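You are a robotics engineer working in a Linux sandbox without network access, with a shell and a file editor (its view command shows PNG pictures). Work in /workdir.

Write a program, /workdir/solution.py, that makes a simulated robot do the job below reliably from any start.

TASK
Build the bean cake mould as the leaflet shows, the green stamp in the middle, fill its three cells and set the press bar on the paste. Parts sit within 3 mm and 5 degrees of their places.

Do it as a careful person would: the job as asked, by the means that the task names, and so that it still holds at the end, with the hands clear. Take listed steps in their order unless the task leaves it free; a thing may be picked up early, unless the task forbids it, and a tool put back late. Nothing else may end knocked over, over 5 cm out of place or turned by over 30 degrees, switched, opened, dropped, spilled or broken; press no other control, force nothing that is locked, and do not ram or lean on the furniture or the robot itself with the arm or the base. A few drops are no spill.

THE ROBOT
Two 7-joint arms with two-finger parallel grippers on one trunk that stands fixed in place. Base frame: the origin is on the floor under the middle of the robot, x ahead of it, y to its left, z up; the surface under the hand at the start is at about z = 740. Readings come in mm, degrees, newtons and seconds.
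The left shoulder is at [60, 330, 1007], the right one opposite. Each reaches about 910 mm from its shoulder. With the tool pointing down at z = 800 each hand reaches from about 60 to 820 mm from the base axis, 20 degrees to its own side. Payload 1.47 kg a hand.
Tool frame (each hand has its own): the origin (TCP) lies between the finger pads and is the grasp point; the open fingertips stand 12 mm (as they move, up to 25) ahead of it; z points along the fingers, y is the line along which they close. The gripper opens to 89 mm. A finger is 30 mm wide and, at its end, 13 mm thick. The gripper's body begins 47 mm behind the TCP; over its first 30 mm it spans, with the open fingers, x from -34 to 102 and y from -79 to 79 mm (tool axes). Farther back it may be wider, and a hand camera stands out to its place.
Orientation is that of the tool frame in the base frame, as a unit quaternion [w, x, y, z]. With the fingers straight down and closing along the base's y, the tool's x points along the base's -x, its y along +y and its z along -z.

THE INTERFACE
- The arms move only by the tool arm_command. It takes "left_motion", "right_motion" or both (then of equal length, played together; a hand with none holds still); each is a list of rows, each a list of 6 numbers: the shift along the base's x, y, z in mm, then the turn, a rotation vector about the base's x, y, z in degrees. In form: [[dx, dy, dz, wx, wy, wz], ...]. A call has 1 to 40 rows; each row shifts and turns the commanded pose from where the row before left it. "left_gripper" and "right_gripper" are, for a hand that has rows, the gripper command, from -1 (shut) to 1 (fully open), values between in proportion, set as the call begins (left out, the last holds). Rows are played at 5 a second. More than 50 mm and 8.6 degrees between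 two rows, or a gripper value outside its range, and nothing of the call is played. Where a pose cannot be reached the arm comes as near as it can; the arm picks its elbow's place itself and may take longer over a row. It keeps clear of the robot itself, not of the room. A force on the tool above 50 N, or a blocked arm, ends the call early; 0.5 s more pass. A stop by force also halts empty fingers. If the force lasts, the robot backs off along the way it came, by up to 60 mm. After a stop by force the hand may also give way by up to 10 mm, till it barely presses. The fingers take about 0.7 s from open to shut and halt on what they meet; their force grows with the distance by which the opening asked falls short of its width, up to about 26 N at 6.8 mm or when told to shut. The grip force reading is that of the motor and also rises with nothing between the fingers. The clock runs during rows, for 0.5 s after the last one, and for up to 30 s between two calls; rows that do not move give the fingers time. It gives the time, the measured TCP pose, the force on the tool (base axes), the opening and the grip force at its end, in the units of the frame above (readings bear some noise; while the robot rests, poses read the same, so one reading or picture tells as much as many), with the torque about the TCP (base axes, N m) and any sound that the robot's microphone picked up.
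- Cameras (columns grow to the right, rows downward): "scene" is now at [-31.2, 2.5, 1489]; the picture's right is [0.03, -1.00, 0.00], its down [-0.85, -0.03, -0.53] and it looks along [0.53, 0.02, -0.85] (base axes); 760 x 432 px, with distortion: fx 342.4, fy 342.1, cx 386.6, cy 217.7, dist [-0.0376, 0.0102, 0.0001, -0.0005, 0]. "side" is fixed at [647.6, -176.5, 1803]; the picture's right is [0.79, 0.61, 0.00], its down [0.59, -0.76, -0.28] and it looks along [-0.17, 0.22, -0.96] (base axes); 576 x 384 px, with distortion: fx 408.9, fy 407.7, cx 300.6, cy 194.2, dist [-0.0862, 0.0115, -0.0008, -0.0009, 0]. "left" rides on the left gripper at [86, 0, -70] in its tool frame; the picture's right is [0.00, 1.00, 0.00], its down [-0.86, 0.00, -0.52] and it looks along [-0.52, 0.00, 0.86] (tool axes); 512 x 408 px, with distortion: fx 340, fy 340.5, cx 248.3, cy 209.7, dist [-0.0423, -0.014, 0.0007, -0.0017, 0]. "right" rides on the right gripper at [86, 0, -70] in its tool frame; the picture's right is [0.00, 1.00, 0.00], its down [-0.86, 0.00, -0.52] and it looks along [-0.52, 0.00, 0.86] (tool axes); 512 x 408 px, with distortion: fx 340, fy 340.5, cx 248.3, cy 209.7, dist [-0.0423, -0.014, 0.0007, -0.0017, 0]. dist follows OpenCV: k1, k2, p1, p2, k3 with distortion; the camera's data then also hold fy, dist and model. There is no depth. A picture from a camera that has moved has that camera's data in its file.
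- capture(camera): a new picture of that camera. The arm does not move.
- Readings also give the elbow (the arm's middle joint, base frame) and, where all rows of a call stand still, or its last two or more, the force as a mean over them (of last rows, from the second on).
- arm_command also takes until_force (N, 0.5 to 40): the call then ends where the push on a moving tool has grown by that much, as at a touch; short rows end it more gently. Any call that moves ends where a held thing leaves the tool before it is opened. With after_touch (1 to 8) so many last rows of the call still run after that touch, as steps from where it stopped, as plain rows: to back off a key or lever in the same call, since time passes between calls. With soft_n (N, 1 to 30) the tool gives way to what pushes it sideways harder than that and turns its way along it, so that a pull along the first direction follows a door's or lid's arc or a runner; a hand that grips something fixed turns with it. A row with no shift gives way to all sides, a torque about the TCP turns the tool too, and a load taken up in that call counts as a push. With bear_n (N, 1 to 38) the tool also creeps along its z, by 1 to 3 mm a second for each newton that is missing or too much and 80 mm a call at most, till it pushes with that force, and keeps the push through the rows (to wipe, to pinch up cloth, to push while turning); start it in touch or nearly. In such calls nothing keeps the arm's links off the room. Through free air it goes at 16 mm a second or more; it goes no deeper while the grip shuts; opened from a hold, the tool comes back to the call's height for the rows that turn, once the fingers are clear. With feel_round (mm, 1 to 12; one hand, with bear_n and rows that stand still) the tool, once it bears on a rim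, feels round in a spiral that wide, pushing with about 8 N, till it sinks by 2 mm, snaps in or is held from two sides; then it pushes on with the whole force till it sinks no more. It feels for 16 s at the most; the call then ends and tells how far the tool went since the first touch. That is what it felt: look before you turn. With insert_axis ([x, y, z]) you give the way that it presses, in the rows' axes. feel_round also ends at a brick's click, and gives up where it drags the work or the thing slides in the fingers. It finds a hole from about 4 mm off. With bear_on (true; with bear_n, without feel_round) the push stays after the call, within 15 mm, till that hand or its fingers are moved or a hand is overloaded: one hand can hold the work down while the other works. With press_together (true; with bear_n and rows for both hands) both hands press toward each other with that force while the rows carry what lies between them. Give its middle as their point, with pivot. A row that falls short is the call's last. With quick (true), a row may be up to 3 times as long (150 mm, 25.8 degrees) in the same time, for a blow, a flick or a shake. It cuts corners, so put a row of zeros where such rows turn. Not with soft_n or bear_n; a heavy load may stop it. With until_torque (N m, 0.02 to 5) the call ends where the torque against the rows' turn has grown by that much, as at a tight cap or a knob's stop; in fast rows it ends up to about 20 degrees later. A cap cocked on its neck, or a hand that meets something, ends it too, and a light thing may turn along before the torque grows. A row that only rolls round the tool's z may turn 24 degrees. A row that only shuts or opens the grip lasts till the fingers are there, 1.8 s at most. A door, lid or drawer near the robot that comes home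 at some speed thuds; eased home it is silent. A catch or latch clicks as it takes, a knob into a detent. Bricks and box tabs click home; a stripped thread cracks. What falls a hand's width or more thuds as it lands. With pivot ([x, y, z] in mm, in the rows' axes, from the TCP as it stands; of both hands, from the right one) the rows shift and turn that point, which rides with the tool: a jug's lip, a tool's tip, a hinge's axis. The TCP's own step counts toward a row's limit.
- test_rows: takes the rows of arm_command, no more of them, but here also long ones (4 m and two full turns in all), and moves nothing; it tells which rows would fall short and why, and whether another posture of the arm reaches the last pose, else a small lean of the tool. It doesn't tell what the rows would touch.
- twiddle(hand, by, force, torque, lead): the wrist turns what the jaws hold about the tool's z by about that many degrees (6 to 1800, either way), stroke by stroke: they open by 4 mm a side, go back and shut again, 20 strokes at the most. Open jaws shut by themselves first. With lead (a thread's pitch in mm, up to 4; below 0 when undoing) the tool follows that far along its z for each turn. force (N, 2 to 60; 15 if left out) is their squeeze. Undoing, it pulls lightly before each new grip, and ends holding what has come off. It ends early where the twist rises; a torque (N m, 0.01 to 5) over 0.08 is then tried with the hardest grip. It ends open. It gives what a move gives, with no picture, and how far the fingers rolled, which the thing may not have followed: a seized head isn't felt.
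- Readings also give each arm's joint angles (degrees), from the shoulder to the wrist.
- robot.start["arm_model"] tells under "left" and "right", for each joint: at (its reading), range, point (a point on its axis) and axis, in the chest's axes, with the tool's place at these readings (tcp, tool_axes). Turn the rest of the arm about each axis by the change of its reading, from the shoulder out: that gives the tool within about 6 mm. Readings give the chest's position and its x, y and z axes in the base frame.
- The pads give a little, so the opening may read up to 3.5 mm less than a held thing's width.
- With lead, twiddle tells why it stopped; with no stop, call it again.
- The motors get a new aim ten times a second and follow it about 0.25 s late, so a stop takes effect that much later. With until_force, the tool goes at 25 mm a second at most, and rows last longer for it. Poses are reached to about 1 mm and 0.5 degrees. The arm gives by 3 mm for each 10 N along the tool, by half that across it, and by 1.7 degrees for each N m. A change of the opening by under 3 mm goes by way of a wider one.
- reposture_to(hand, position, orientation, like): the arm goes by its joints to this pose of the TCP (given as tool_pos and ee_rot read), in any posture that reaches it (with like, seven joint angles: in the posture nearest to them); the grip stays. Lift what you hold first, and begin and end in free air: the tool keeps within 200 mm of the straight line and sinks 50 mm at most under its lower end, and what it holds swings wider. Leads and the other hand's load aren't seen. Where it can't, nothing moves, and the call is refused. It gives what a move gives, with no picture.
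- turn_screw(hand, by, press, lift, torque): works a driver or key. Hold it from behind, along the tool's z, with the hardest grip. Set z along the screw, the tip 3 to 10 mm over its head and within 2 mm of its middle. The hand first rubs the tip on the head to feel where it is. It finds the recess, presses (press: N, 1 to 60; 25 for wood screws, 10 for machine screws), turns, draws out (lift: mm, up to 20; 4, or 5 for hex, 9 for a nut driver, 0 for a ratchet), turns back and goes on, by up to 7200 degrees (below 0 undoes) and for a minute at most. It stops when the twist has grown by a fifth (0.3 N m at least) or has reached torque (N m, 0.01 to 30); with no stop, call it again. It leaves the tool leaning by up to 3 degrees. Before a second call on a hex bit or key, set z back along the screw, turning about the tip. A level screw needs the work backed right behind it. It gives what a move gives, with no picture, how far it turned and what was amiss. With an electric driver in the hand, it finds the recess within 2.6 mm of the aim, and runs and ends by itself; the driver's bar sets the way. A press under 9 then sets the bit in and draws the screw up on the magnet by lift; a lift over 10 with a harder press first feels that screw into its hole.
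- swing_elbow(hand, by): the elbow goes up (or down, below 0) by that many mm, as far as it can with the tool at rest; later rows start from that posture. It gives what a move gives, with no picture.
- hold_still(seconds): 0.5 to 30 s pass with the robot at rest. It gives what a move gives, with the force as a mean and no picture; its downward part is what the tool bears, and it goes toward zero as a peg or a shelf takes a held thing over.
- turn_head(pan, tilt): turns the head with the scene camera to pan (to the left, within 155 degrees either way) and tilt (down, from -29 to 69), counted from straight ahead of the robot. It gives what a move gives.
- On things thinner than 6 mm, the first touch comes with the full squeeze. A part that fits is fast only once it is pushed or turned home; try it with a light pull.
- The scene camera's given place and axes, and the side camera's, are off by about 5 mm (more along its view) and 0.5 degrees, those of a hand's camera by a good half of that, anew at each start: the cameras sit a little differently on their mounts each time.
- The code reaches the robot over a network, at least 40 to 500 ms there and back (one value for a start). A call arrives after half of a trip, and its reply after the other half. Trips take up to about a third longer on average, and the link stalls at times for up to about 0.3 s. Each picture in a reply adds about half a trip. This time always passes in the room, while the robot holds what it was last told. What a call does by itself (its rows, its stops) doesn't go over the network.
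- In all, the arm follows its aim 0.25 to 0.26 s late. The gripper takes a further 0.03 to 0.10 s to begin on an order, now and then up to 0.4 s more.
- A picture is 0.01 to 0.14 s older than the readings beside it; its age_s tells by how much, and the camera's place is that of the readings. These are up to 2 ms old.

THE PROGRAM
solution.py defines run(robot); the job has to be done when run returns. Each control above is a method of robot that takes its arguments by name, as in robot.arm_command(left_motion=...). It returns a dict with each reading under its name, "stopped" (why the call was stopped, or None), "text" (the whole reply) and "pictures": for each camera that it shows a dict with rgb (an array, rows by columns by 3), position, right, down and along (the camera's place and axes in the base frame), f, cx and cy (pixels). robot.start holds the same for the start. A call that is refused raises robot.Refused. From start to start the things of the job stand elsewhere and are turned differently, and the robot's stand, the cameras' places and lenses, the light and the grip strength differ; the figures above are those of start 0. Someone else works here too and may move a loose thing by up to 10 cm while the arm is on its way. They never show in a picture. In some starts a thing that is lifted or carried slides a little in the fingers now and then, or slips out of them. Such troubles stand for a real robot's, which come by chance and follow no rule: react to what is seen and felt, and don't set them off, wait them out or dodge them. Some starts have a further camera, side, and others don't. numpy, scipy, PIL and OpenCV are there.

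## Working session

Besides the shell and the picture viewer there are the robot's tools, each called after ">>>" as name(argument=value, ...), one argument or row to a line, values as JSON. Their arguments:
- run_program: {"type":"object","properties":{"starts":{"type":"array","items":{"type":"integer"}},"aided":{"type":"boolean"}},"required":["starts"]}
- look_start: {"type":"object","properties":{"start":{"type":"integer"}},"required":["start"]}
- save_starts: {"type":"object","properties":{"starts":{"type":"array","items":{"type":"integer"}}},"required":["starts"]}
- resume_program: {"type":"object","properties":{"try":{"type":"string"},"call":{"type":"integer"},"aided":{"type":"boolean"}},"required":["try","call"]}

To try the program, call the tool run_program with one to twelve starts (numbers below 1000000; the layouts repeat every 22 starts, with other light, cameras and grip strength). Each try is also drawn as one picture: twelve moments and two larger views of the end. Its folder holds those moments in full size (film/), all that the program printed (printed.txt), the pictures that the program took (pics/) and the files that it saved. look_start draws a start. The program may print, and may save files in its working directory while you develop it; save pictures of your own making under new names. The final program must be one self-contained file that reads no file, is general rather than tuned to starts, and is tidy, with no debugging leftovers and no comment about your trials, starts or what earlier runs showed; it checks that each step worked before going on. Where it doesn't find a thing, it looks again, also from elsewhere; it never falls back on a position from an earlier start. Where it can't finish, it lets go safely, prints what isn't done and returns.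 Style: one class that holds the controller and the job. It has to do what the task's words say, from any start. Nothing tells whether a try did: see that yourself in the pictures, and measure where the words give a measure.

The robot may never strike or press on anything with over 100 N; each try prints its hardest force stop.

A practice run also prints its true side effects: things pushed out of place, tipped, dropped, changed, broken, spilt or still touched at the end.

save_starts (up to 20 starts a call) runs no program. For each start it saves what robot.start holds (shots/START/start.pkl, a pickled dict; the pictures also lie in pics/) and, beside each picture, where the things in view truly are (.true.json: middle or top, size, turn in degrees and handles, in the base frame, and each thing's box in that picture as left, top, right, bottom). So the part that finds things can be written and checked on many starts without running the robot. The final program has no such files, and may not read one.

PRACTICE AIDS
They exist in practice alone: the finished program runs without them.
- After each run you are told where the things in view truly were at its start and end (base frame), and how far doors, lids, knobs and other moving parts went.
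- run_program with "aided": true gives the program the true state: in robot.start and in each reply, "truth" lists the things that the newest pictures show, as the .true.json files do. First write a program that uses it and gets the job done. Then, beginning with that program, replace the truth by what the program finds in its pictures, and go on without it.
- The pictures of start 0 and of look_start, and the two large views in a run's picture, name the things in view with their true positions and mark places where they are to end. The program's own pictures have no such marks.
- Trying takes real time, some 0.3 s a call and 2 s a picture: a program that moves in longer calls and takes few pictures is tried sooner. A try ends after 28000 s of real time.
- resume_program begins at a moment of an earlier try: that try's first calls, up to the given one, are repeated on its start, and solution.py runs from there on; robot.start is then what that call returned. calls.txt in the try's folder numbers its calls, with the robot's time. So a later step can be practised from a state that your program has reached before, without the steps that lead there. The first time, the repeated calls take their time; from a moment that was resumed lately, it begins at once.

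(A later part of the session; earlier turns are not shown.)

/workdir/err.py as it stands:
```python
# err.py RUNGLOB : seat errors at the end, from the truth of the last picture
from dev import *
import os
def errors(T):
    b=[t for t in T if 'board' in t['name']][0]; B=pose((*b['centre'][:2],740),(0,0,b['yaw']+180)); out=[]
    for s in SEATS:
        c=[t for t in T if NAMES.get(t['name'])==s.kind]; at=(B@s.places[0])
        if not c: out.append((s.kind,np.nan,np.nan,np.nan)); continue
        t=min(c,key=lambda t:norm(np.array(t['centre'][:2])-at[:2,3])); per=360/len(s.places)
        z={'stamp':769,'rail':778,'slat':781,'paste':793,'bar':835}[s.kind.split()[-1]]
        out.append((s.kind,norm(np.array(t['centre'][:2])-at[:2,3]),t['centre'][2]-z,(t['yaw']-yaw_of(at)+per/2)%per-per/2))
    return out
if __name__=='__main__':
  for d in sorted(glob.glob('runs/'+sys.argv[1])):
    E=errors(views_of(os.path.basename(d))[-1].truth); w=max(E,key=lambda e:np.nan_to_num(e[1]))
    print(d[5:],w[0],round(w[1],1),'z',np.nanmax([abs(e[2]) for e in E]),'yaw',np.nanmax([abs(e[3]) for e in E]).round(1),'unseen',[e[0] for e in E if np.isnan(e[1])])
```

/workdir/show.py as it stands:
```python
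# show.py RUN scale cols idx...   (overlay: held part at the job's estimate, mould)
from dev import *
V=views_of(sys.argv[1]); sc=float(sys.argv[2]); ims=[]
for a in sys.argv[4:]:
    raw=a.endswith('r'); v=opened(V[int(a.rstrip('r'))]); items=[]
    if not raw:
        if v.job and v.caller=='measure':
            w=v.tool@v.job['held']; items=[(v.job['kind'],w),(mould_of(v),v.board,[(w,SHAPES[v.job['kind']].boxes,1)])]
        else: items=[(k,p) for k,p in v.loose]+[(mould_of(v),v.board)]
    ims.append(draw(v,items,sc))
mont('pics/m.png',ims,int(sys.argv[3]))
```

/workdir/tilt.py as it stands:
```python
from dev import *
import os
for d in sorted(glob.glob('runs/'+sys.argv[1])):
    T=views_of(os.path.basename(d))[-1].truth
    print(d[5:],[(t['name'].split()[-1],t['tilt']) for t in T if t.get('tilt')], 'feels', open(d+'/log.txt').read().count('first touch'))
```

>>> run_program(
  starts=[1024,1025,1026,1027,1028,1029,1030,1031,1032,1033,1034,1035],
  aided=true,
)

```text
start 1024: the program ran to its end; ended at 755 s after 433 calls; force stops 0; side effects: none; picture: runs/036_start1024/film.png
truly, at the start (base frame, mm): mould board middle [567.0, -65.0, 796.0], turned -90.0 degrees; mould rail middle [426.0, 241.0, 757.0], turned -91.0 degrees; mould rail middle [585.0, 212.0, 757.0], turned -91.0 degrees; cross slat middle [739.0, 132.0, 755.0], turned 178.0 degrees; cross slat middle [677.0, 209.0, 755.0], turned 162.0 degrees; cross slat middle [542.0, 391.0, 755.0], turned -48.0 degrees; cross slat middle [516.0, 169.0, 755.0], turned 107.0 degrees; flower stamp middle [441.0, -476.0, 748.0], turned -164.0 degrees; ring stamp middle [504.0, -269.0, 748.0], turned 23.0 degrees; lattice stamp middle [473.0, -406.0, 748.0], turned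 -91.0 degrees; bean paste block middle [616.0, -340.0, 761.0], turned -69.0 degrees; bean paste block middle [707.0, -262.0, 757.0], turned 97.0 degrees; bean paste block middle [814.0, -411.0, 757.0], turned -26.0 degrees; press bar middle [721.0, -31.0, 765.0], turned -87.0 degrees; paste tray middle [603.0, -395.0, 744.0], turned -93.0 degrees
truly, at the end (base frame, mm): mould board middle [566.0, -66.0, 796.0], turned -90.0 degrees; mould rail middle [534.0, -66.0, 778.0], turned -90.0 degrees; mould rail middle [596.0, -66.0, 778.0], turned -90.0 degrees; cross slat middle [565.0, -96.0, 781.0], turned -180.0 degrees; cross slat middle [565.0, -156.0, 781.0], turned -180.0 degrees; cross slat middle [565.0, 24.0, 781.0], turned 180.0 degrees; cross slat middle [565.0, -36.0, 781.0], turned -180.0 degrees; flower stamp middle [566.0, -6.0, 769.0], turned 180.0 degrees; ring stamp middle [566.0, -66.0, 769.0], turned 0.0 degrees; lattice stamp middle [566.0, -126.0, 769.0], turned -90.0 degrees; bean paste block middle [565.0, -6.0, 793.0], turned 0.0 degrees; bean paste block middle [566.0, -65.0, 793.0], turned 90.0 degrees; bean paste block middle [565.0, -126.0, 793.0], turned 1.0 degrees; press bar middle [566.0, -66.0, 835.0], turned -90.0 degrees; bean dumpling pack middle [504.0, 705.0, 749.0], turned -86.0 degrees; ribbed tin middle [524.0, -730.0, 759.0], turned -90.0 degrees

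start 1025: the program ran to its end; ended at 709 s after 414 calls; force stops 0; side effects: none; picture: runs/036_start1025/film.png
truly, at the start (base frame, mm): mould board middle [621.0, 86.0, 796.0], turned -98.0 degrees; mould rail middle [528.0, 425.0, 757.0], turned -84.0 degrees; mould rail middle [580.0, 393.0, 757.0], turned -95.0 degrees; cross slat middle [814.0, 491.0, 755.0], turned 118.0 degrees; cross slat middle [654.0, 502.0, 755.0], turned -85.0 degrees; cross slat middle [714.0, 372.0, 755.0], turned 11.0 degrees; cross slat middle [736.0, 320.0, 755.0], turned 5.0 degrees; flower stamp middle [540.0, -307.0, 748.0], turned -123.0 degrees; ring stamp middle [507.0, -204.0, 748.0], turned -6.0 degrees; lattice stamp middle [561.0, -115.0, 748.0], turned -26.0 degrees; bean paste block middle [771.0, -269.0, 757.0], turned 152.0 degrees; bean paste block middle [650.0, -302.0, 761.0], turned 42.0 degrees; bean paste block middle [749.0, -121.0, 757.0], turned -80.0 degrees; press bar middle [772.0, 64.0, 765.0], turned -91.0 degrees; paste tray middle [659.0, -220.0, 744.0], turned -90.0 degrees; leaflet middle [924.0, -34.0, 873.0], turned -92.0 degrees
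truly, at the end (base frame, mm): mould board middle [621.0, 86.0, 796.0], turned -98.0 degrees; mould rail middle [652.0, 82.0, 778.0], turned -98.0 degrees; mould rail middle [591.0, 91.0, 778.0], turned -98.0 degrees; cross slat middle [618.0, 57.0, 781.0], turned -8.0 degrees; cross slat middle [626.0, 116.0, 781.0], turned 172.0 degrees; cross slat middle [610.0, -3.0, 781.0], turned -8.0 degrees; cross slat middle [634.0, 175.0, 781.0], turned -8.0 degrees; flower stamp middle [630.0, 145.0, 769.0], turned -98.0 degrees; ring stamp middle [621.0, 86.0, 769.0], turned -8.0 degrees; lattice stamp middle [613.0, 27.0, 769.0], turned -8.0 degrees; bean paste block middle [630.0, 146.0, 793.0], turned 172.0 degrees; bean paste block middle [621.0, 86.0, 793.0], turned 82.0 degrees; bean paste block middle [614.0, 27.0, 793.0], turned -8.0 degrees; press bar middle [622.0, 87.0, 835.0], turned -98.0 degrees; ribbed tin middle [574.0, -580.0, 759.0], turned -90.0 degrees

start 1026: the program ran to its end; ended at 872 s after 469 calls; force stops 0; side effects: none; picture: runs/036_start1026/film.png
truly, at the start (base frame, mm): mould board middle [489.0, -70.0, 796.0], turned -90.0 degrees; mould rail middle [456.0, 319.0, 757.0], turned 64.0 degrees; mould rail middle [542.0, 376.0, 757.0], turned -88.0 degrees; cross slat middle [643.0, 255.0, 755.0], turned -26.0 degrees; cross slat middle [601.0, 140.0, 755.0], turned -42.0 degrees; cross slat middle [435.0, 124.0, 755.0], turned -155.0 degrees; cross slat middle [674.0, 344.0, 755.0], turned 169.0 degrees; flower stamp middle [433.0, -437.0, 748.0], turned 142.0 degrees; ring stamp middle [646.0, -261.0, 748.0], turned -11.0 degrees; lattice stamp middle [768.0, -369.0, 748.0], turned 175.0 degrees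; bean paste block middle [625.0, -327.0, 757.0], turned 174.0 degrees; bean paste block middle [432.0, -276.0, 757.0], turned 13.0 degrees; bean paste block middle [526.0, -419.0, 761.0], turned 140.0 degrees; press bar middle [647.0, -72.0, 765.0], turned 104.0 degrees; paste tray middle [534.0, -360.0, 744.0], turned -89.0 degrees
truly, at the end (base frame, mm): mould board middle [437.0, -80.0, 796.0], turned -93.0 degrees; mould rail middle [406.0, -79.0, 778.0], turned 87.0 degrees; mould rail middle [468.0, -82.0, 778.0], turned -93.0 degrees; cross slat middle [435.0, -111.0, 781.0], turned -3.0 degrees; cross slat middle [432.0, -170.0, 781.0], turned 177.0 degrees; cross slat middle [441.0, 10.0, 781.0], turned 177.0 degrees; cross slat middle [438.0, -50.0, 781.0], turned 177.0 degrees; flower stamp middle [440.0, -20.0, 769.0], turned 177.0 degrees; ring stamp middle [437.0, -79.0, 769.0], turned -3.0 degrees; lattice stamp middle [434.0, -140.0, 769.0], turned 177.0 degrees; bean paste block middle [439.0, -20.0, 793.0], turned 177.0 degrees; bean paste block middle [433.0, -141.0, 793.0], turned -3.0 degrees; bean paste block middle [437.0, -79.0, 793.0], turned 177.0 degrees; press bar middle [437.0, -79.0, 835.0], turned 87.0 degrees; bean dumpling pack middle [454.0, 705.0, 749.0], turned -86.0 degrees; ribbed tin middle [474.0, -730.0, 759.0], turned -90.0 degrees

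start 1027: the program ran to its end; ended at 777 s after 425 calls; force stops 0; side effects: none; picture: runs/036_start1027/film.png
truly, at the start (base frame, mm): mould board middle [546.0, 98.0, 796.0], turned -97.0 degrees; mould rail middle [492.0, 389.0, 757.0], turned -94.0 degrees; mould rail middle [641.0, 536.0, 757.0], turned 102.0 degrees; cross slat middle [809.0, 500.0, 755.0], turned 70.0 degrees; cross slat middle [546.0, 373.0, 755.0], turned -103.0 degrees; cross slat middle [591.0, 326.0, 755.0], turned 91.0 degrees; cross slat middle [674.0, 280.0, 755.0], turned -3.0 degrees; flower stamp middle [491.0, -325.0, 748.0], turned 124.0 degrees; ring stamp middle [494.0, -141.0, 748.0], turned 58.0 degrees; lattice stamp middle [439.0, -235.0, 748.0], turned -86.0 degrees; bean paste block middle [818.0, -105.0, 757.0], turned 10.0 degrees; bean paste block middle [741.0, -275.0, 757.0], turned -122.0 degrees; bean paste block middle [741.0, -153.0, 757.0], turned 175.0 degrees; press bar middle [707.0, 62.0, 765.0], turned -85.0 degrees; paste tray middle [609.0, -220.0, 744.0], turned -90.0 degrees
truly, at the end (base frame, mm): mould board middle [546.0, 97.0, 796.0], turned -97.0 degrees; mould rail middle [515.0, 101.0, 778.0], turned -97.0 degrees; mould rail middle [577.0, 93.0, 778.0], turned 83.0 degrees; cross slat middle [543.0, 67.0, 781.0], turned -7.0 degrees; cross slat middle [557.0, 186.0, 781.0], turned 173.0 degrees; cross slat middle [535.0, 7.0, 781.0], turned -7.0 degrees; cross slat middle [550.0, 127.0, 781.0], turned -7.0 degrees; flower stamp middle [553.0, 157.0, 769.0], turned 173.0 degrees; ring stamp middle [546.0, 97.0, 769.0], turned 83.0 degrees; lattice stamp middle [539.0, 38.0, 769.0], turned -97.0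 degrees; bean paste block middle [539.0, 37.0, 793.0], turned 83.0 degrees; bean paste block middle [546.0, 97.0, 793.0], turned -97.0 degrees; bean paste block middle [553.0, 157.0, 793.0], turned 173.0 degrees; press bar middle [546.0, 96.0, 835.0], turned -97.0 degrees; ribbed tin middle [524.0, -580.0, 759.0], turned -90.0 degrees

start 1028: the program ran to its end; ended at 882 s after 432 calls; force stops 0; side effects: none; picture: runs/036_start1028/film.png
truly, at the start (base frame, mm): mould board middle [484.0, -99.0, 796.0], turned -86.0 degrees; mould rail middle [441.0, 278.0, 757.0], turned -92.0 degrees; mould rail middle [504.0, 328.0, 757.0], turned -98.0 degrees; cross slat middle [788.0, 199.0, 755.0], turned -144.0 degrees; cross slat middle [709.0, 70.0, 755.0], turned 77.0 degrees; cross slat middle [487.0, 145.0, 755.0], turned 3.0 degrees; cross slat middle [641.0, 198.0, 755.0], turned 9.0 degrees; flower stamp middle [649.0, -440.0, 748.0], turned -5.0 degrees; ring stamp middle [442.0, -406.0, 748.0], turned 110.0 degrees; lattice stamp middle [445.0, -298.0, 748.0], turned -48.0 degrees; bean paste block middle [631.0, -584.0, 757.0], turned -43.0 degrees; bean paste block middle [723.0, -427.0, 757.0], turned 25.0 degrees; bean paste block middle [616.0, -240.0, 757.0], turned 170.0 degrees; press bar middle [640.0, -15.0, 765.0], turned -88.0 degrees; paste tray middle [559.0, -420.0, 744.0], turned -90.0 degrees
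truly, at the end (base frame, mm): mould board middle [483.0, -101.0, 796.0], turned -86.0 degrees; mould rail middle [514.0, -99.0, 778.0], turned -86.0 degrees; mould rail middle [452.0, -103.0, 778.0], turned -86.0 degrees; cross slat middle [489.0, -191.0, 781.0], turned -176.0 degrees; cross slat middle [484.0, -131.0, 781.0], turned 4.0 degrees; cross slat middle [476.0, -12.0, 781.0], turned 4.0 degrees; cross slat middle [480.0, -71.0, 781.0], turned 4.0 degrees; flower stamp middle [479.0, -41.0, 769.0], turned 4.0 degrees; ring stamp middle [484.0, -101.0, 769.0], turned -176.0 degrees; lattice stamp middle [488.0, -161.0, 769.0], turned 4.0 degrees; bean paste block middle [483.0, -102.0, 793.0], turned 4.0 degrees; bean paste block middle [489.0, -161.0, 793.0], turned 94.0 degrees; bean paste block middle [479.0, -42.0, 793.0], turned -176.0 degrees; press bar middle [483.0, -101.0, 835.0], turned -86.0 degrees; bean dumpling pack middle [454.0, 655.0, 749.0], turned -86.0 degrees; paste tray middle [559.0, -420.0, 744.0], turned -90.0 degrees

start 1029: the program ran to its end; ended at 697 s after 417 calls; force stops 0; side effects: none; picture: runs/036_start1029/film.png
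truly, at the start (base frame, mm): mould board middle [575.0, -71.0, 796.0], turned -90.0 degrees; mould rail middle [520.0, 217.0, 757.0], turned -81.0 degrees; mould rail middle [731.0, 296.0, 757.0], turned 157.0 degrees; cross slat middle [782.0, 201.0, 755.0], turned -13.0 degrees; cross slat middle [702.0, 404.0, 755.0], turned -46.0 degrees; cross slat middle [681.0, 140.0, 755.0], turned -171.0 degrees; cross slat middle [567.0, 181.0, 755.0], turned 91.0 degrees; flower stamp middle [559.0, -445.0, 748.0], turned 175.0 degrees; ring stamp middle [576.0, -366.0, 748.0], turned 97.0 degrees; lattice stamp middle [505.0, -312.0, 748.0], turned 174.0 degrees; bean paste block middle [583.0, -270.0, 757.0], turned -63.0 degrees; bean paste block middle [669.0, -302.0, 761.0], turned -48.0 degrees; bean paste block middle [782.0, -321.0, 757.0], turned 7.0 degrees; press bar middle [738.0, -63.0, 765.0], turned -68.0 degrees
truly, at the end (base frame, mm): mould board middle [574.0, -71.0, 796.0], turned -90.0 degrees; mould rail middle [543.0, -72.0, 778.0], turned -90.0 degrees; mould rail middle [605.0, -71.0, 778.0], turned 90.0 degrees; cross slat middle [573.0, -102.0, 781.0], turned 0.0 degrees; cross slat middle [573.0, -41.0, 781.0], turned 0.0 degrees; cross slat middle [573.0, 18.0, 781.0], turned 180.0 degrees; cross slat middle [573.0, -162.0, 781.0], turned 0.0 degrees; flower stamp middle [575.0, -11.0, 769.0], turned -180.0 degrees; ring stamp middle [575.0, -71.0, 769.0], turned 90.0 degrees; lattice stamp middle [574.0, -131.0, 769.0], turned -180.0 degrees; bean paste block middle [574.0, -11.0, 793.0], turned 0.0 degrees; bean paste block middle [574.0, -71.0, 793.0], turned 0.0 degrees; bean paste block middle [575.0, -131.0, 793.0], turned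 90.0 degrees; press bar middle [574.0, -71.0, 835.0], turned -90.0 degrees; bean dumpling pack middle [554.0, 705.0, 749.0], turned -86.0 degrees

start 1030: the program ran to its end; ended at 821 s after 439 calls; force stops 0; side effects: none; picture: runs/036_start1030/film.png
truly, at the start (base frame, mm): mould board middle [508.0, 32.0, 796.0], turned -90.0 degrees; mould rail middle [483.0, 312.0, 757.0], turned 102.0 degrees; mould rail middle [551.0, 334.0, 757.0], turned -90.0 degrees; cross slat middle [764.0, 311.0, 755.0], turned 99.0 degrees; cross slat middle [526.0, 541.0, 755.0], turned 115.0 degrees; cross slat middle [677.0, 197.0, 755.0], turned 16.0 degrees; cross slat middle [623.0, 288.0, 755.0], turned 137.0 degrees; flower stamp middle [722.0, -157.0, 748.0], turned -96.0 degrees; ring stamp middle [516.0, -175.0, 748.0], turned 155.0 degrees; lattice stamp middle [506.0, -302.0, 748.0], turned 46.0 degrees; bean paste block middle [563.0, -413.0, 757.0], turned -89.0 degrees; bean paste block middle [722.0, -27.0, 757.0], turned 125.0 degrees; bean paste block middle [485.0, -383.0, 757.0], turned 158.0 degrees; press bar middle [633.0, 20.0, 765.0], turned 92.0 degrees; paste tray middle [609.0, -270.0, 744.0], turned -90.0 degrees
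truly, at the end (base frame, mm): mould board middle [506.0, 32.0, 796.0], turned -90.0 degrees; mould rail middle [536.0, 33.0, 778.0], turned 90.0 degrees; mould rail middle [474.0, 33.0, 778.0], turned -90.0 degrees; cross slat middle [505.0, -57.0, 781.0], turned 1.0 degrees; cross slat middle [505.0, 123.0, 781.0], turned 0.0 degrees; cross slat middle [505.0, 63.0, 781.0], turned 0.0 degrees; cross slat middle [506.0, 3.0, 781.0], turned -180.0 degrees; flower stamp middle [506.0, 93.0, 769.0], turned -90.0 degrees; ring stamp middle [506.0, 33.0, 769.0], turned -180.0 degrees; lattice stamp middle [506.0, -27.0, 769.0], turned 90.0 degrees; bean paste block middle [505.0, 93.0, 793.0], turned 1.0 degrees; bean paste block middle [505.0, -28.0, 793.0], turned -179.0 degrees; bean paste block middle [505.0, 33.0, 793.0], turned -179.0 degrees; press bar middle [505.0, 32.0, 835.0], turned 90.0 degrees; ribbed tin middle [524.0, -630.0, 759.0], turned -90.0 degrees

start 1031: the program ran to its end; ended at 918 s after 484 calls; force stops 0; side effects: none; picture: runs/036_start1031/film.png
truly, at the start (base frame, mm): mould board middle [526.0, -63.0, 796.0], turned -88.0 degrees; mould rail middle [443.0, 227.0, 757.0], turned -93.0 degrees; mould rail middle [521.0, 251.0, 757.0], turned -86.0 degrees; cross slat middle [822.0, 274.0, 755.0], turned 1.0 degrees; cross slat middle [637.0, 65.0, 755.0], turned 83.0 degrees; cross slat middle [662.0, 250.0, 755.0], turned -6.0 degrees; cross slat middle [747.0, 364.0, 755.0], turned 72.0 degrees; flower stamp middle [740.0, -328.0, 748.0], turned -72.0 degrees; ring stamp middle [506.0, -257.0, 748.0], turned 112.0 degrees; lattice stamp middle [505.0, -381.0, 748.0], turned -63.0 degrees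; bean paste block middle [708.0, -215.0, 757.0], turned 92.0 degrees; bean paste block middle [721.0, -438.0, 757.0], turned -76.0 degrees; bean paste block middle [509.0, -474.0, 757.0], turned 95.0 degrees; press bar middle [743.0, -20.0, 765.0], turned -90.0 degrees; paste tray middle [609.0, -370.0, 744.0], turned -90.0 degrees
truly, at the end (base frame, mm): mould board middle [521.0, -62.0, 796.0], turned -87.0 degrees; mould rail middle [490.0, -64.0, 778.0], turned -87.0 degrees; mould rail middle [552.0, -61.0, 778.0], turned -87.0 degrees; cross slat middle [523.0, -93.0, 781.0], turned 3.0 degrees; cross slat middle [526.0, -152.0, 781.0], turned 3.0 degrees; cross slat middle [519.0, -32.0, 781.0], turned 3.0 degrees; cross slat middle [516.0, 28.0, 781.0], turned 3.0 degrees; flower stamp middle [518.0, -3.0, 769.0], turned 3.0 degrees; ring stamp middle [521.0, -62.0, 769.0], turned 93.0 degrees; lattice stamp middle [524.0, -122.0, 769.0], turned 3.0 degrees; bean paste block middle [522.0, -61.0, 793.0], turned 93.0 degrees; bean paste block middle [518.0, -1.0, 793.0], turned 4.0 degrees; bean paste block middle [524.0, -121.0, 793.0], turned 93.0 degrees; press bar middle [521.0, -62.0, 835.0], turned -87.0 degrees; bean dumpling pack middle [504.0, 705.0, 749.0], turned -86.0 degrees; ribbed tin middle [524.0, -730.0, 759.0], turned -90.0 degrees

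start 1032: the program ran to its end; ended at 925 s after 459 calls; force stops 0; side effects: none; picture: runs/036_start1032/film.png
truly, at the start (base frame, mm): mould board middle [568.0, -6.0, 796.0], turned -99.0 degrees; mould rail middle [438.0, 389.0, 757.0], turned 92.0 degrees; mould rail middle [524.0, 318.0, 757.0], turned 73.0 degrees; cross slat middle [812.0, 399.0, 755.0], turned -62.0 degrees; cross slat middle [609.0, 397.0, 755.0], turned -64.0 degrees; cross slat middle [607.0, 242.0, 755.0], turned -90.0 degrees; cross slat middle [675.0, 313.0, 755.0], turned 81.0 degrees; flower stamp middle [482.0, -428.0, 748.0], turned 126.0 degrees; ring stamp middle [511.0, -224.0, 748.0], turned 105.0 degrees; lattice stamp middle [704.0, -289.0, 748.0], turned 51.0 degrees; bean paste block middle [513.0, -351.0, 757.0], turned 100.0 degrees; bean paste block middle [600.0, -359.0, 761.0], turned -14.0 degrees; bean paste block middle [777.0, -321.0, 757.0], turned -78.0 degrees; press bar middle [717.0, -39.0, 765.0], turned -91.0 degrees; bean dumpling pack middle [504.0, 755.0, 749.0], turned -86.0 degrees; paste tray middle [609.0, -320.0, 744.0], turned -90.0 degrees
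truly, at the end (base frame, mm): mould board middle [568.0, -6.0, 796.0], turned -99.0 degrees; mould rail middle [598.0, -11.0, 778.0], turned 81.0 degrees; mould rail middle [536.0, -1.0, 778.0], turned 81.0 degrees; cross slat middle [562.0, -35.0, 781.0], turned -9.0 degrees; cross slat middle [571.0, 23.0, 781.0], turned 171.0 degrees; cross slat middle [553.0, -95.0, 781.0], turned 171.0 degrees; cross slat middle [582.0, 83.0, 781.0], turned -9.0 degrees; flower stamp middle [577.0, 54.0, 769.0], turned 171.0 degrees; ring stamp middle [568.0, -6.0, 769.0], turned 80.0 degrees; lattice stamp middle [558.0, -65.0, 769.0], turned 81.0 degrees; bean paste block middle [577.0, 54.0, 793.0], turned 81.0 degrees; bean paste block middle [567.0, -5.0, 793.0], turned -9.0 degrees; bean paste block middle [557.0, -65.0, 793.0], turned -9.0 degrees; press bar middle [567.0, -6.0, 835.0], turned -99.0 degrees; ribbed tin middle [524.0, -680.0, 759.0], turned -90.0 degrees; bean dumpling pack middle [504.0, 755.0, 749.0], turned -86.0 degrees

start 1033: the program ran to its end; ended at 824 s after 455 calls; force stops 0; side effects: none; picture: runs/036_start1033/film.png
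truly, at the start (base frame, mm): mould board middle [480.0, -98.0, 796.0], turned -98.0 degrees; mould rail middle [442.0, 179.0, 757.0], turned -93.0 degrees; mould rail middle [477.0, 193.0, 757.0], turned -90.0 degrees; cross slat middle [531.0, 222.0, 755.0], turned -120.0 degrees; cross slat middle [703.0, 328.0, 755.0], turned 177.0 degrees; cross slat middle [619.0, 202.0, 755.0], turned 85.0 degrees; cross slat middle [587.0, 109.0, 755.0], turned -19.0 degrees; flower stamp middle [417.0, -512.0, 748.0], turned -99.0 degrees; ring stamp middle [433.0, -327.0, 748.0], turned -119.0 degrees; lattice stamp middle [439.0, -440.0, 748.0], turned -80.0 degrees; bean paste block middle [548.0, -419.0, 761.0], turned 73.0 degrees; bean paste block middle [610.0, -564.0, 757.0], turned -159.0 degrees; bean paste block middle [646.0, -381.0, 757.0], turned -147.0 degrees; press bar middle [657.0, -190.0, 765.0], turned -98.0 degrees; paste tray middle [547.0, -426.0, 744.0], turned -87.0 degrees
truly, at the end (base frame, mm): mould board middle [476.0, -98.0, 796.0], turned -97.0 degrees; mould rail middle [507.0, -102.0, 778.0], turned -98.0 degrees; mould rail middle [445.0, -94.0, 778.0], turned -98.0 degrees; cross slat middle [488.0, -9.0, 781.0], turned 173.0 degrees; cross slat middle [472.0, -127.0, 781.0], turned 173.0 degrees; cross slat middle [465.0, -187.0, 781.0], turned -7.0 degrees; cross slat middle [480.0, -68.0, 781.0], turned -8.0 degrees; flower stamp middle [484.0, -39.0, 769.0], turned -97.0 degrees; ring stamp middle [477.0, -98.0, 769.0], turned -97.0 degrees; lattice stamp middle [469.0, -158.0, 769.0], turned -97.0 degrees; bean paste block middle [469.0, -158.0, 793.0], turned 83.0 degrees; bean paste block middle [477.0, -98.0, 793.0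], turned -97.0 degrees; bean paste block middle [484.0, -38.0, 793.0], turned -97.0 degrees; press bar middle [477.0, -98.0, 835.0], turned -97.0 degrees; bean dumpling pack middle [454.0, 655.0, 749.0], turned -86.0 degrees; paste tray middle [547.0, -426.0, 744.0], turned -87.0 degrees

start 1034: the program ran to its end; ended at 871 s after 436 calls; force stops 0; side effects: none; picture: runs/036_start1034/film.png
truly, at the start (base frame, mm): mould board middle [366.0, 19.0, 796.0], turned -94.0 degrees; mould rail middle [420.0, 412.0, 757.0], turned 88.0 degrees; mould rail middle [355.0, 322.0, 757.0], turned 81.0 degrees; cross slat middle [667.0, 394.0, 755.0], turned -174.0 degrees; cross slat middle [546.0, 333.0, 755.0], turned -146.0 degrees; cross slat middle [273.0, 323.0, 755.0], turned 64.0 degrees; cross slat middle [451.0, 219.0, 755.0], turned -7.0 degrees; flower stamp middle [278.0, -374.0, 748.0], turned -33.0 degrees; ring stamp middle [260.0, -180.0, 748.0], turned -78.0 degrees; lattice stamp middle [293.0, -279.0, 748.0], turned 19.0 degrees; bean paste block middle [418.0, -348.0, 761.0], turned -11.0 degrees; bean paste block middle [422.0, -202.0, 761.0], turned 142.0 degrees; bean paste block middle [515.0, -306.0, 757.0], turned -54.0 degrees; press bar middle [513.0, -102.0, 765.0], turned 95.0 degrees; paste tray middle [411.0, -282.0, 744.0], turned -94.0 degrees; leaflet middle [667.0, -66.0, 873.0], turned -88.0 degrees
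truly, at the end (base frame, mm): mould board middle [366.0, 18.0, 796.0], turned -94.0 degrees; mould rail middle [334.0, 21.0, 778.0], turned 86.0 degrees; mould rail middle [396.0, 17.0, 778.0], turned 86.0 degrees; cross slat middle [359.0, -71.0, 781.0], turned 176.0 degrees; cross slat middle [372.0, 108.0, 781.0], turned 176.0 degrees; cross slat middle [363.0, -11.0, 781.0], turned -4.0 degrees; cross slat middle [368.0, 48.0, 781.0], turned -4.0 degrees; flower stamp middle [371.0, 78.0, 769.0], turned -4.0 degrees; ring stamp middle [366.0, 18.0, 769.0], turned -94.0 degrees; lattice stamp middle [361.0, -41.0, 769.0], turned -4.0 degrees; bean paste block middle [362.0, -41.0, 793.0], turned -4.0 degrees; bean paste block middle [369.0, 79.0, 793.0], turned 176.0 degrees; bean paste block middle [366.0, 18.0, 793.0], turned -4.0 degrees; press bar middle [367.0, 18.0, 835.0], turned 86.0 degrees; ribbed tin middle [324.0, -630.0, 759.0], turned -90.0 degrees; ribbed tin middle [494.0, -630.0, 759.0], turned -90.0 degrees

start 1035: the program ran to its end; ended at 764 s after 433 calls; force stops 0; side effects: none; picture: runs/036_start1035/film.png
truly, at the start (base frame, mm): mould board middle [529.0, 28.0, 796.0], turned -88.0 degrees; mould rail middle [476.0, 354.0, 757.0], turned 75.0 degrees; mould rail middle [609.0, 376.0, 757.0], turned 133.0 degrees; cross slat middle [831.0, 317.0, 755.0], turned -118.0 degrees; cross slat middle [679.0, 159.0, 755.0], turned 20.0 degrees; cross slat middle [745.0, 305.0, 755.0], turned -82.0 degrees; cross slat middle [582.0, 241.0, 755.0], turned -160.0 degrees; flower stamp middle [485.0, -423.0, 748.0], turned -98.0 degrees; ring stamp middle [706.0, -230.0, 748.0], turned -6.0 degrees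; lattice stamp middle [503.0, -318.0, 748.0], turned -155.0 degrees; bean paste block middle [774.0, -380.0, 757.0], turned -7.0 degrees; bean paste block middle [471.0, -218.0, 757.0], turned -47.0 degrees; bean paste block middle [718.0, -305.0, 757.0], turned -43.0 degrees; press bar middle [704.0, -50.0, 765.0], turned -90.0 degrees
truly, at the end (base frame, mm): mould board middle [528.0, 27.0, 796.0], turned -88.0 degrees; mould rail middle [497.0, 26.0, 778.0], turned 92.0 degrees; mould rail middle [559.0, 28.0, 778.0], turned 92.0 degrees; cross slat middle [529.0, -2.0, 781.0], turned -178.0 degrees; cross slat middle [531.0, -62.0, 781.0], turned 2.0 degrees; cross slat middle [528.0, 58.0, 781.0], turned -178.0 degrees; cross slat middle [526.0, 117.0, 781.0], turned -178.0 degrees; flower stamp middle [526.0, 87.0, 769.0], turned -88.0 degrees; ring stamp middle [529.0, 27.0, 769.0], turned 2.0 degrees; lattice stamp middle [530.0, -33.0, 769.0], turned -88.0 degrees; bean paste block middle [526.0, 87.0, 793.0], turned 92.0 degrees; bean paste block middle [529.0, -32.0, 793.0], turned 2.0 degrees; bean paste block middle [527.0, 27.0, 793.0], turned 2.0 degrees; press bar middle [528.0, 27.0, 835.0], turned -88.0 degrees; ribbed tin middle [524.0, -680.0, 759.0], turned -90.0 degrees; bean dumpling pack middle [504.0, 755.0, 749.0], turned -86.0 degrees
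```

```bash
cd /workdir; python3 sm.py '036*' | grep .; python3 err.py '036*'; python3 tilt.py '036*'; grep -n "board" runs/036_start1026/log.txt | awk -F'board' '{print $2}' | cut -c1-30 | awk '($1>3||$1<-3||$2>3||$2<-3)'; grep -n -B3 -A3 "SETBACK" runs/036_start1026/log.txt | cut -c1-200
```

```text
036_start1024 g r b r r s s s s pasteRv99: SLIDE(v106 -1,-0,2) ok; p pasteRv115/l8/c-8: sup0.61@v119 SLIDE(v120 3,-3,-2) SLIDE(v121 -4,4,5) SLIDE(v122 -6,-3,0) SLIDE(v123 4,3,2) ok8; p 
036_start1025 g redRv22/l12: SLIDE(v28 1,1,-3) ok; b railLv41: SLIDE(v45 -0,5,-0) ok; r s slatLv68/l24: SLIDE(v72 -0,8,-9) ok; s s p p p pressLv124/l20/c-6: SLIDE(v130 -1,2,1) ok; 
036_start1026 greenRv16: SLIDE(v21 0,5,0) ok; redRv25: SLIDE(v30 1,4,-2) ok; blackRv34: SLIDE(v38 0,3,-0) ok; r r s s s s pasteRv101: <not lifted v104 last 525 -417 60 board -333 -105> [v107 531 -421 21 t0] p p p p 
036_start1027 g r b r r s s s s p p p p 
036_start1028 g r b r r s s s s p p p p 
036_start1029 g r b r r s slatLv69/l24: SLIDE(v73 -1,2,0) ok; s s p p p p 
036_start1030 g r blackRv31: <not seen in its seat v39 last 508 -28 20 board -60 0> [v42 508 -28 29 t0] ok; r r s slatLv73/l24: SLIDE(v77 -0,5,-3) ok; s s p p p p 
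036_start1031 g r blackRv30: SLIDE(v34 -0,3,-0) ok; r railLv49: SLIDE(v54 -0,4,1) ok; slatLv60/l24: <not lifted v63 last 637 66 60 board 124 -116> [v66 636 67 15 t0] slatLv69/l24: ok8; s slatLv90: ok8; s p p p p 
036_start1032 g r b r r s s s slatLv86/l30: SLIDE(v90 -0,4,-2) ok; p p pasteRv113/l8: <not carried over v116 last 720 -255 69 board -221 -191> [v119 762 -302 17 t0] pasteRv122: SLIDE(v127 -1,4,3) ok; p 
036_start1033 g r b r r s s s s p p p p 
036_start1034 g r b r r s s s s p p p p 
036_start1035 g r b r r s s s s p p p p 
036_start1024 rail 1.0 z 0.0 yaw 1.0 unseen []
036_start1025 slat 1.5 z 0.0 yaw 0.0 unseen []
036_start1026 paste 1.4 z 0.0 yaw 0.0 unseen []
036_start1027 press bar 1.0 z 0.0 yaw 0.0 unseen []
036_start1028 paste 1.8 z 0.0 yaw 0.0 unseen []
036_start1029 slat 1.4 z 0.0 yaw 0.0 unseen []
036_start1030 rail 1.4 z 0.0 yaw 1.0 unseen []
036_start1031 paste 1.4 z 0.0 yaw 1.0 unseen []
036_start1032 slat 1.8 z 0.0 yaw 1.0 unseen []
036_start1033 slat 1.1 z 0.0 yaw 1.0 unseen []
036_start1034 paste 1.6 z 0.0 yaw 0.0 unseen []
036_start1035 slat 1.5 z 0.0 yaw 0.0 unseen []
036_start1024 [] feels 2
036_start1025 [] feels 1
036_start1026 [] feels 0
036_start1027 [] feels 3
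036_start1028 [] feels 3
036_start1029 [] feels 1
036_start1030 [] feels 0
036_start1031 [] feels 4
036_start1032 [] feels 1
036_start1033 [] feels 5
036_start1034 [] feels 1
036_start1035 [] feels 1
 439.5 -80.4 740.1 0.0 0.0 88.
 -333 -105
108-  refind True 0.2 -0.0 0.2 0.0 sup 1.00
109-  took True #323 v104 open 41.8 held -1.3 0.0 0.1 0.0 0.0 0.0
110-  #324 arm_command: stopped in row 4 (right hand): the held thing left the tool; the commanded pose is now the measured one
111:  SETBACK it was not lifted #324 v104 last 525 -417 60 board -333 -105
112-  recheck True 0.5 0.7 -0.0 -0.2 sup 0.99
113-  recheck False 0.0 -0.0 0.0 0.0 sup 0.26
114-  FOUND #337 v107 531 -421 21 yaw 139 tilt 0 true 531 -421 21 yaw 139 tilt 0
```

```bash
cd /workdir && grep -A22 "TAKE paste right #3.. v115" runs/036_start1024/log.txt | cut -c1-190; grep -A16 "TAKE black" runs/036_start1030/log.txt | cut -c1-190;  grep -A18 "TAKE slat left #... v69" runs/036_start1031/log.txt | cut -c1-190; python3 show.py 036_start1024 1.2 3 119 120 121 122 123 124
```

```text
TAKE paste right #355 v115 t=620 at 816 -414 738 63 cost 38.1 tilt 8 cant -8 cam -116 tool tilt 11
  refind True 1.5 2.9 1.8 0.2 sup 1.00
  refind True -0.3 0.1 0.0 0.1 sup 0.98
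  refind True 0.2 0.1 -0.1 -0.1 sup 0.98
  took True #364 v118 open 42.9 held 0.0 0.0 0.0 0.0 0.0 0.0
  meas #368 v119 off -1.6 -2.0 54.9 -0.2 0.1 -0.0 | held 0.0 0.0 0.0 0.0 0.0 0.0 sup 0.61x47 | board 0.2 0.4 -0.4 -0.1 0.91 | land 1.3 -0.9 0.0 0.1 F -1 0 -1
  meas #370 v120 off -1.8 1.2 36.9 -0.0 -2.0 -0.4 | held 3.0 1.8 -2.6 -0.0 -2.2 0.3 sup 0.76x47 | board -0.1 0.2 0.1 0.1 0.91 | land 1.2 -1.2 0.1 -0.0 F 1 0 -1
  meas #372 v121 off -0.2 -0.5 19.8 -0.0 5.5 -0.5 | held -1.1 1.8 1.3 -0.1 3.1 0.8 sup 0.70x47 | board 0.2 -0.0 0.1 -0.0 0.91 | land 0.9 -1.5 -0.4 0.0 F -1 0 -2
  meas #375 v122 off 4.4 0.5 7.9 -0.4 0.1 0.2 | held -6.9 2.7 -1.4 -0.1 3.2 0.5 sup 0.87x47 | board 0.1 0.2 -0.1 0.0 0.93 | land 1.1 -0.8 -0.3 0.1 F 1 -0 -0
  meas #377 v123 off -5.2 -0.6 20.2 0.2 1.6 -0.3 | held -2.6 1.9 1.4 -0.2 4.8 1.0 sup 0.75x47 | board -0.2 -0.4 -0.0 0.0 0.90 | land 0.7 -0.9 -1.0 -0.2 F 1 0 0
  meas #380 v124 off 0.5 -1.6 2.1 -0.6 0.4 -0.1 | held -2.7 0.9 1.7 -0.2 5.2 0.9 sup 0.87x2 | board -0.1 0.2 -0.0 -0.0 0.93 | land 0.3 -0.6 0.1 0.0 F 0 -0 -1
  meas #382 v125 off -0.3 -0.3 23.7 0.0 -0.3 -0.4 | held -2.8 0.9 1.6 -0.3 5.0 1.2 sup 0.91x2 | board 0.2 -0.0 0.1 0.0 0.96 | land 1.2 -0.9 -0.7 0.1 F -1 -0 -0
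  meas #385 v126 off 0.1 -0.3 0.6 0.1 -0.4 0.0 | held -2.3 0.6 1.6 -0.3 4.6 1.2 sup 0.91x2 | board -0.1 0.1 0.0 -0.0 0.94 | land 0.6 -0.8 -0.0 0.0 F -1 1 0
  centred 0 0.5 -0.4 0.7 0.0 -0.4 0.1
  SEATED #388 v127 0.5 -0.2 sup 0.77
  inspect #398 v130 9 3 sup 1.00 0.8 0.7 0.5 -0.0 0.0 -0.0
  inspect #398 v130 10 3 sup 0.99 -0.2 0.0 0.2 -0.0 -0.0 -0.5
  inspect #398 v130 11 3 sup 0.99 0.0 -0.0 0.6 -0.0 0.0 0.5
TAKE press bar right #398 v130 t=688 at 720 -31 740 93 cost 9.3 tilt 10 cant 0 cam 93 tool tilt 10
  refind True 0.1 -1.7 -0.0 -0.7 sup 0.91
  refind True -0.1 0.1 -0.0 0.0 sup 0.88
  refind True -0.4 0.1 -0.1 -0.0 sup 1.00
  took True #406 v133 open 22.2 held -0.0 0.0 0.3 -0.0 -0.0 0.0
TAKE black stamp right #104 v31 t=195 at 506 -302 740 46 cost 0.7 tilt 0 cant 0 cam 46 tool tilt 0
  refind True 0.1 0.3 -0.0 0.0 sup 0.93
  refind True -0.1 -0.1 -0.1 0.1 sup 0.98
  refind True -0.4 0.1 -0.1 -0.0 sup 0.99
  took True #113 v34 open 47.4 held -0.3 0.0 0.6 0.0 0.0 0.0
  meas #117 v35 off -0.7 -1.0 77.0 0.0 -0.0 -0.3 | held -0.3 0.1 1.1 -0.0 -0.2 0.1 sup 0.99x2 | board 0.4 0.2 0.1 0.1 0.99 | land -0.3 0.5 0.3 0.1 F -1 1 -0
  meas #119 v36 off -0.9 -0.1 20.2 0.0 0.0 0.3 | held -0.3 0.1 1.1 -0.0 -0.3 0.1 sup 0.99x2 | board -0.4 -0.3 0.0 -0.0 1.00 | land -0.7 1.0 -0.3 -0.2 F -1 -0 -0
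  meas #121 v37 off -0.2 -0.2 8.0 0.0 0.1 0.3 | held -0.3 0.1 1.1 -0.0 -0.3 0.0 sup 0.98x2 | board 0.2 0.1 0.3 0.0 1.00 | land -0.2 1.1 -0.3 -0.3 F 0 0 -1
  meas #124 v38 off -0.2 0.3 -0.6 0.1 0.2 -0.1 | held -0.3 0.1 1.1 0.0 -0.3 -0.1 sup 0.99x2 | board -0.3 -0.0 -0.2 -0.0 1.00 | land -0.5 1.0 -2.1 0.2 F -1 -1 3
  SETBACK it is not seen in its seat #127 v39 last 508 -28 20 board -60 0
  recheck True 0.2 0.1 0.1 -0.2 sup 0.85
  FOUND #139 v42 508 -28 30 yaw 90 tilt 0 true 508 -28 29 yaw 90 tilt 0
  SEATED #139 v42 0.4 0.3 sup 0.85
  inspect #150 v45 0 3 sup 0.97 0.2 0.4 0.0 -0.0 0.0 -0.1
  inspect #150 v45 1 3 sup 0.91 0.3 -0.3 0.0 -0.0 -0.0 0.0
  inspect #150 v45 2 3 sup 0.83 0.5 0.3 0.1 0.0 -0.0 -0.2
TAKE rail left #150 v45 t=272 at 483 313 740 102 cost 1.2 tilt 0 cant 0 cam -78 tool tilt 0
TAKE slat left #230 v69 t=419 at 747 365 740 72 cost 34.0 tilt 24 cant 0 cam 72 tool tilt 24
  refind True -0.7 -0.4 -0.0 0.0 sup 1.00
  refind True -0.3 -0.0 -0.0 0.0 sup 0.98
  refind True 0.0 0.2 -0.0 0.2 sup 0.98
  took True #240 v72 open 10.2 held -0.6 0.0 0.3 -0.0 -0.0 -0.0
  meas #244 v73 off 1.9 0.8 89.8 -0.1 1.0 0.2 | held 0.2 0.2 2.5 0.0 -1.1 -0.1 sup 0.98x2 | board -1.3 -0.1 0.7 0.2 0.91 | land 0.6 0.2 0.1 -0.3 F 0 -1 -0
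  meas #246 v74 off -0.8 -0.5 45.0 -0.1 0.2 0.2 | held 0.3 0.2 2.5 0.0 -1.3 -0.1 sup 0.98x2 | board -0.1 -0.1 -0.1 0.0 0.90 | land 0.5 0.3 0.4 -0.2 F 1 0 -1
  meas #248 v75 off -1.0 -0.7 33.6 -0.1 0.3 0.3 | held 0.4 0.2 2.3 0.0 -1.3 -0.2 sup 0.98x2 | board -0.0 0.2 0.1 -0.0 0.95 | land 0.5 0.5 -0.4 -0.2 F 0 -1 -0
  meas #251 v76 off -0.4 -0.9 2.2 -0.1 0.4 -0.4 | held 0.8 0.3 1.1 0.0 -1.4 -0.3 sup 0.98x2 | board -0.0 0.1 -0.3 0.2 0.87 | land 0.4 0.7 0.8 0.1 F 1 -0 1
  #252 arm_command: the left tool went since the first touch: [-3.8, 1.3, 0.2] | stopped in row 5 (left hand): it sank and bears again, or is held from two sides; the commanded pose is now t
  meas #254 v77 off -1.3 0.1 2.7 -0.2 0.2 1.1 | held 1.5 0.3 0.0 0.0 -2.5 -0.4 sup 0.98x2 | board 0.6 2.3 1.4 0.1 0.56 | land -0.7 0.4 -0.2 0.0 F 1 -1 0
  meas #256 v78 off -2.4 -1.5 32.4 -0.2 0.8 -0.2 | held 1.4 0.3 1.1 0.0 -3.1 -0.3 sup 0.98x2 | board 0.2 -0.7 -1.0 0.2 0.88 | land -0.8 1.0 0.0 -0.2 F -0 0 -0
  meas #259 v79 off -0.5 -0.7 2.0 0.2 0.9 -0.6 | held 1.4 0.3 1.0 0.0 -3.5 -0.2 sup 0.98x2 | board -0.0 -0.1 -0.2 0.3 0.90 | land -0.0 1.0 0.3 0.2 F -0 0 0
  meas #262 v80 off -0.9 -0.4 1.1 1.2 1.8 0.2 | held 1.8 0.3 1.6 0.0 -4.8 0.2 sup 0.98x2 | board 0.5 0.4 -0.1 0.0 0.92 | land -0.5 0.6 -0.0 0.1 F 2 2 4
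  SEATED #265 v81 -0.3 1.2 sup 1.00
TAKE slat left #265 v81 t=526 at 637 67 740 81 cost 34.0 tilt 24 cant 0 cam 82 tool tilt 24
  refind True -0.6 -0.1 0.0 0.2 sup 1.00
  refind True 0.2 -0.3 -0.0 -0.0 sup 1.00
  refind True -0.3 0.1 0.0 0.0 sup 0.97
```

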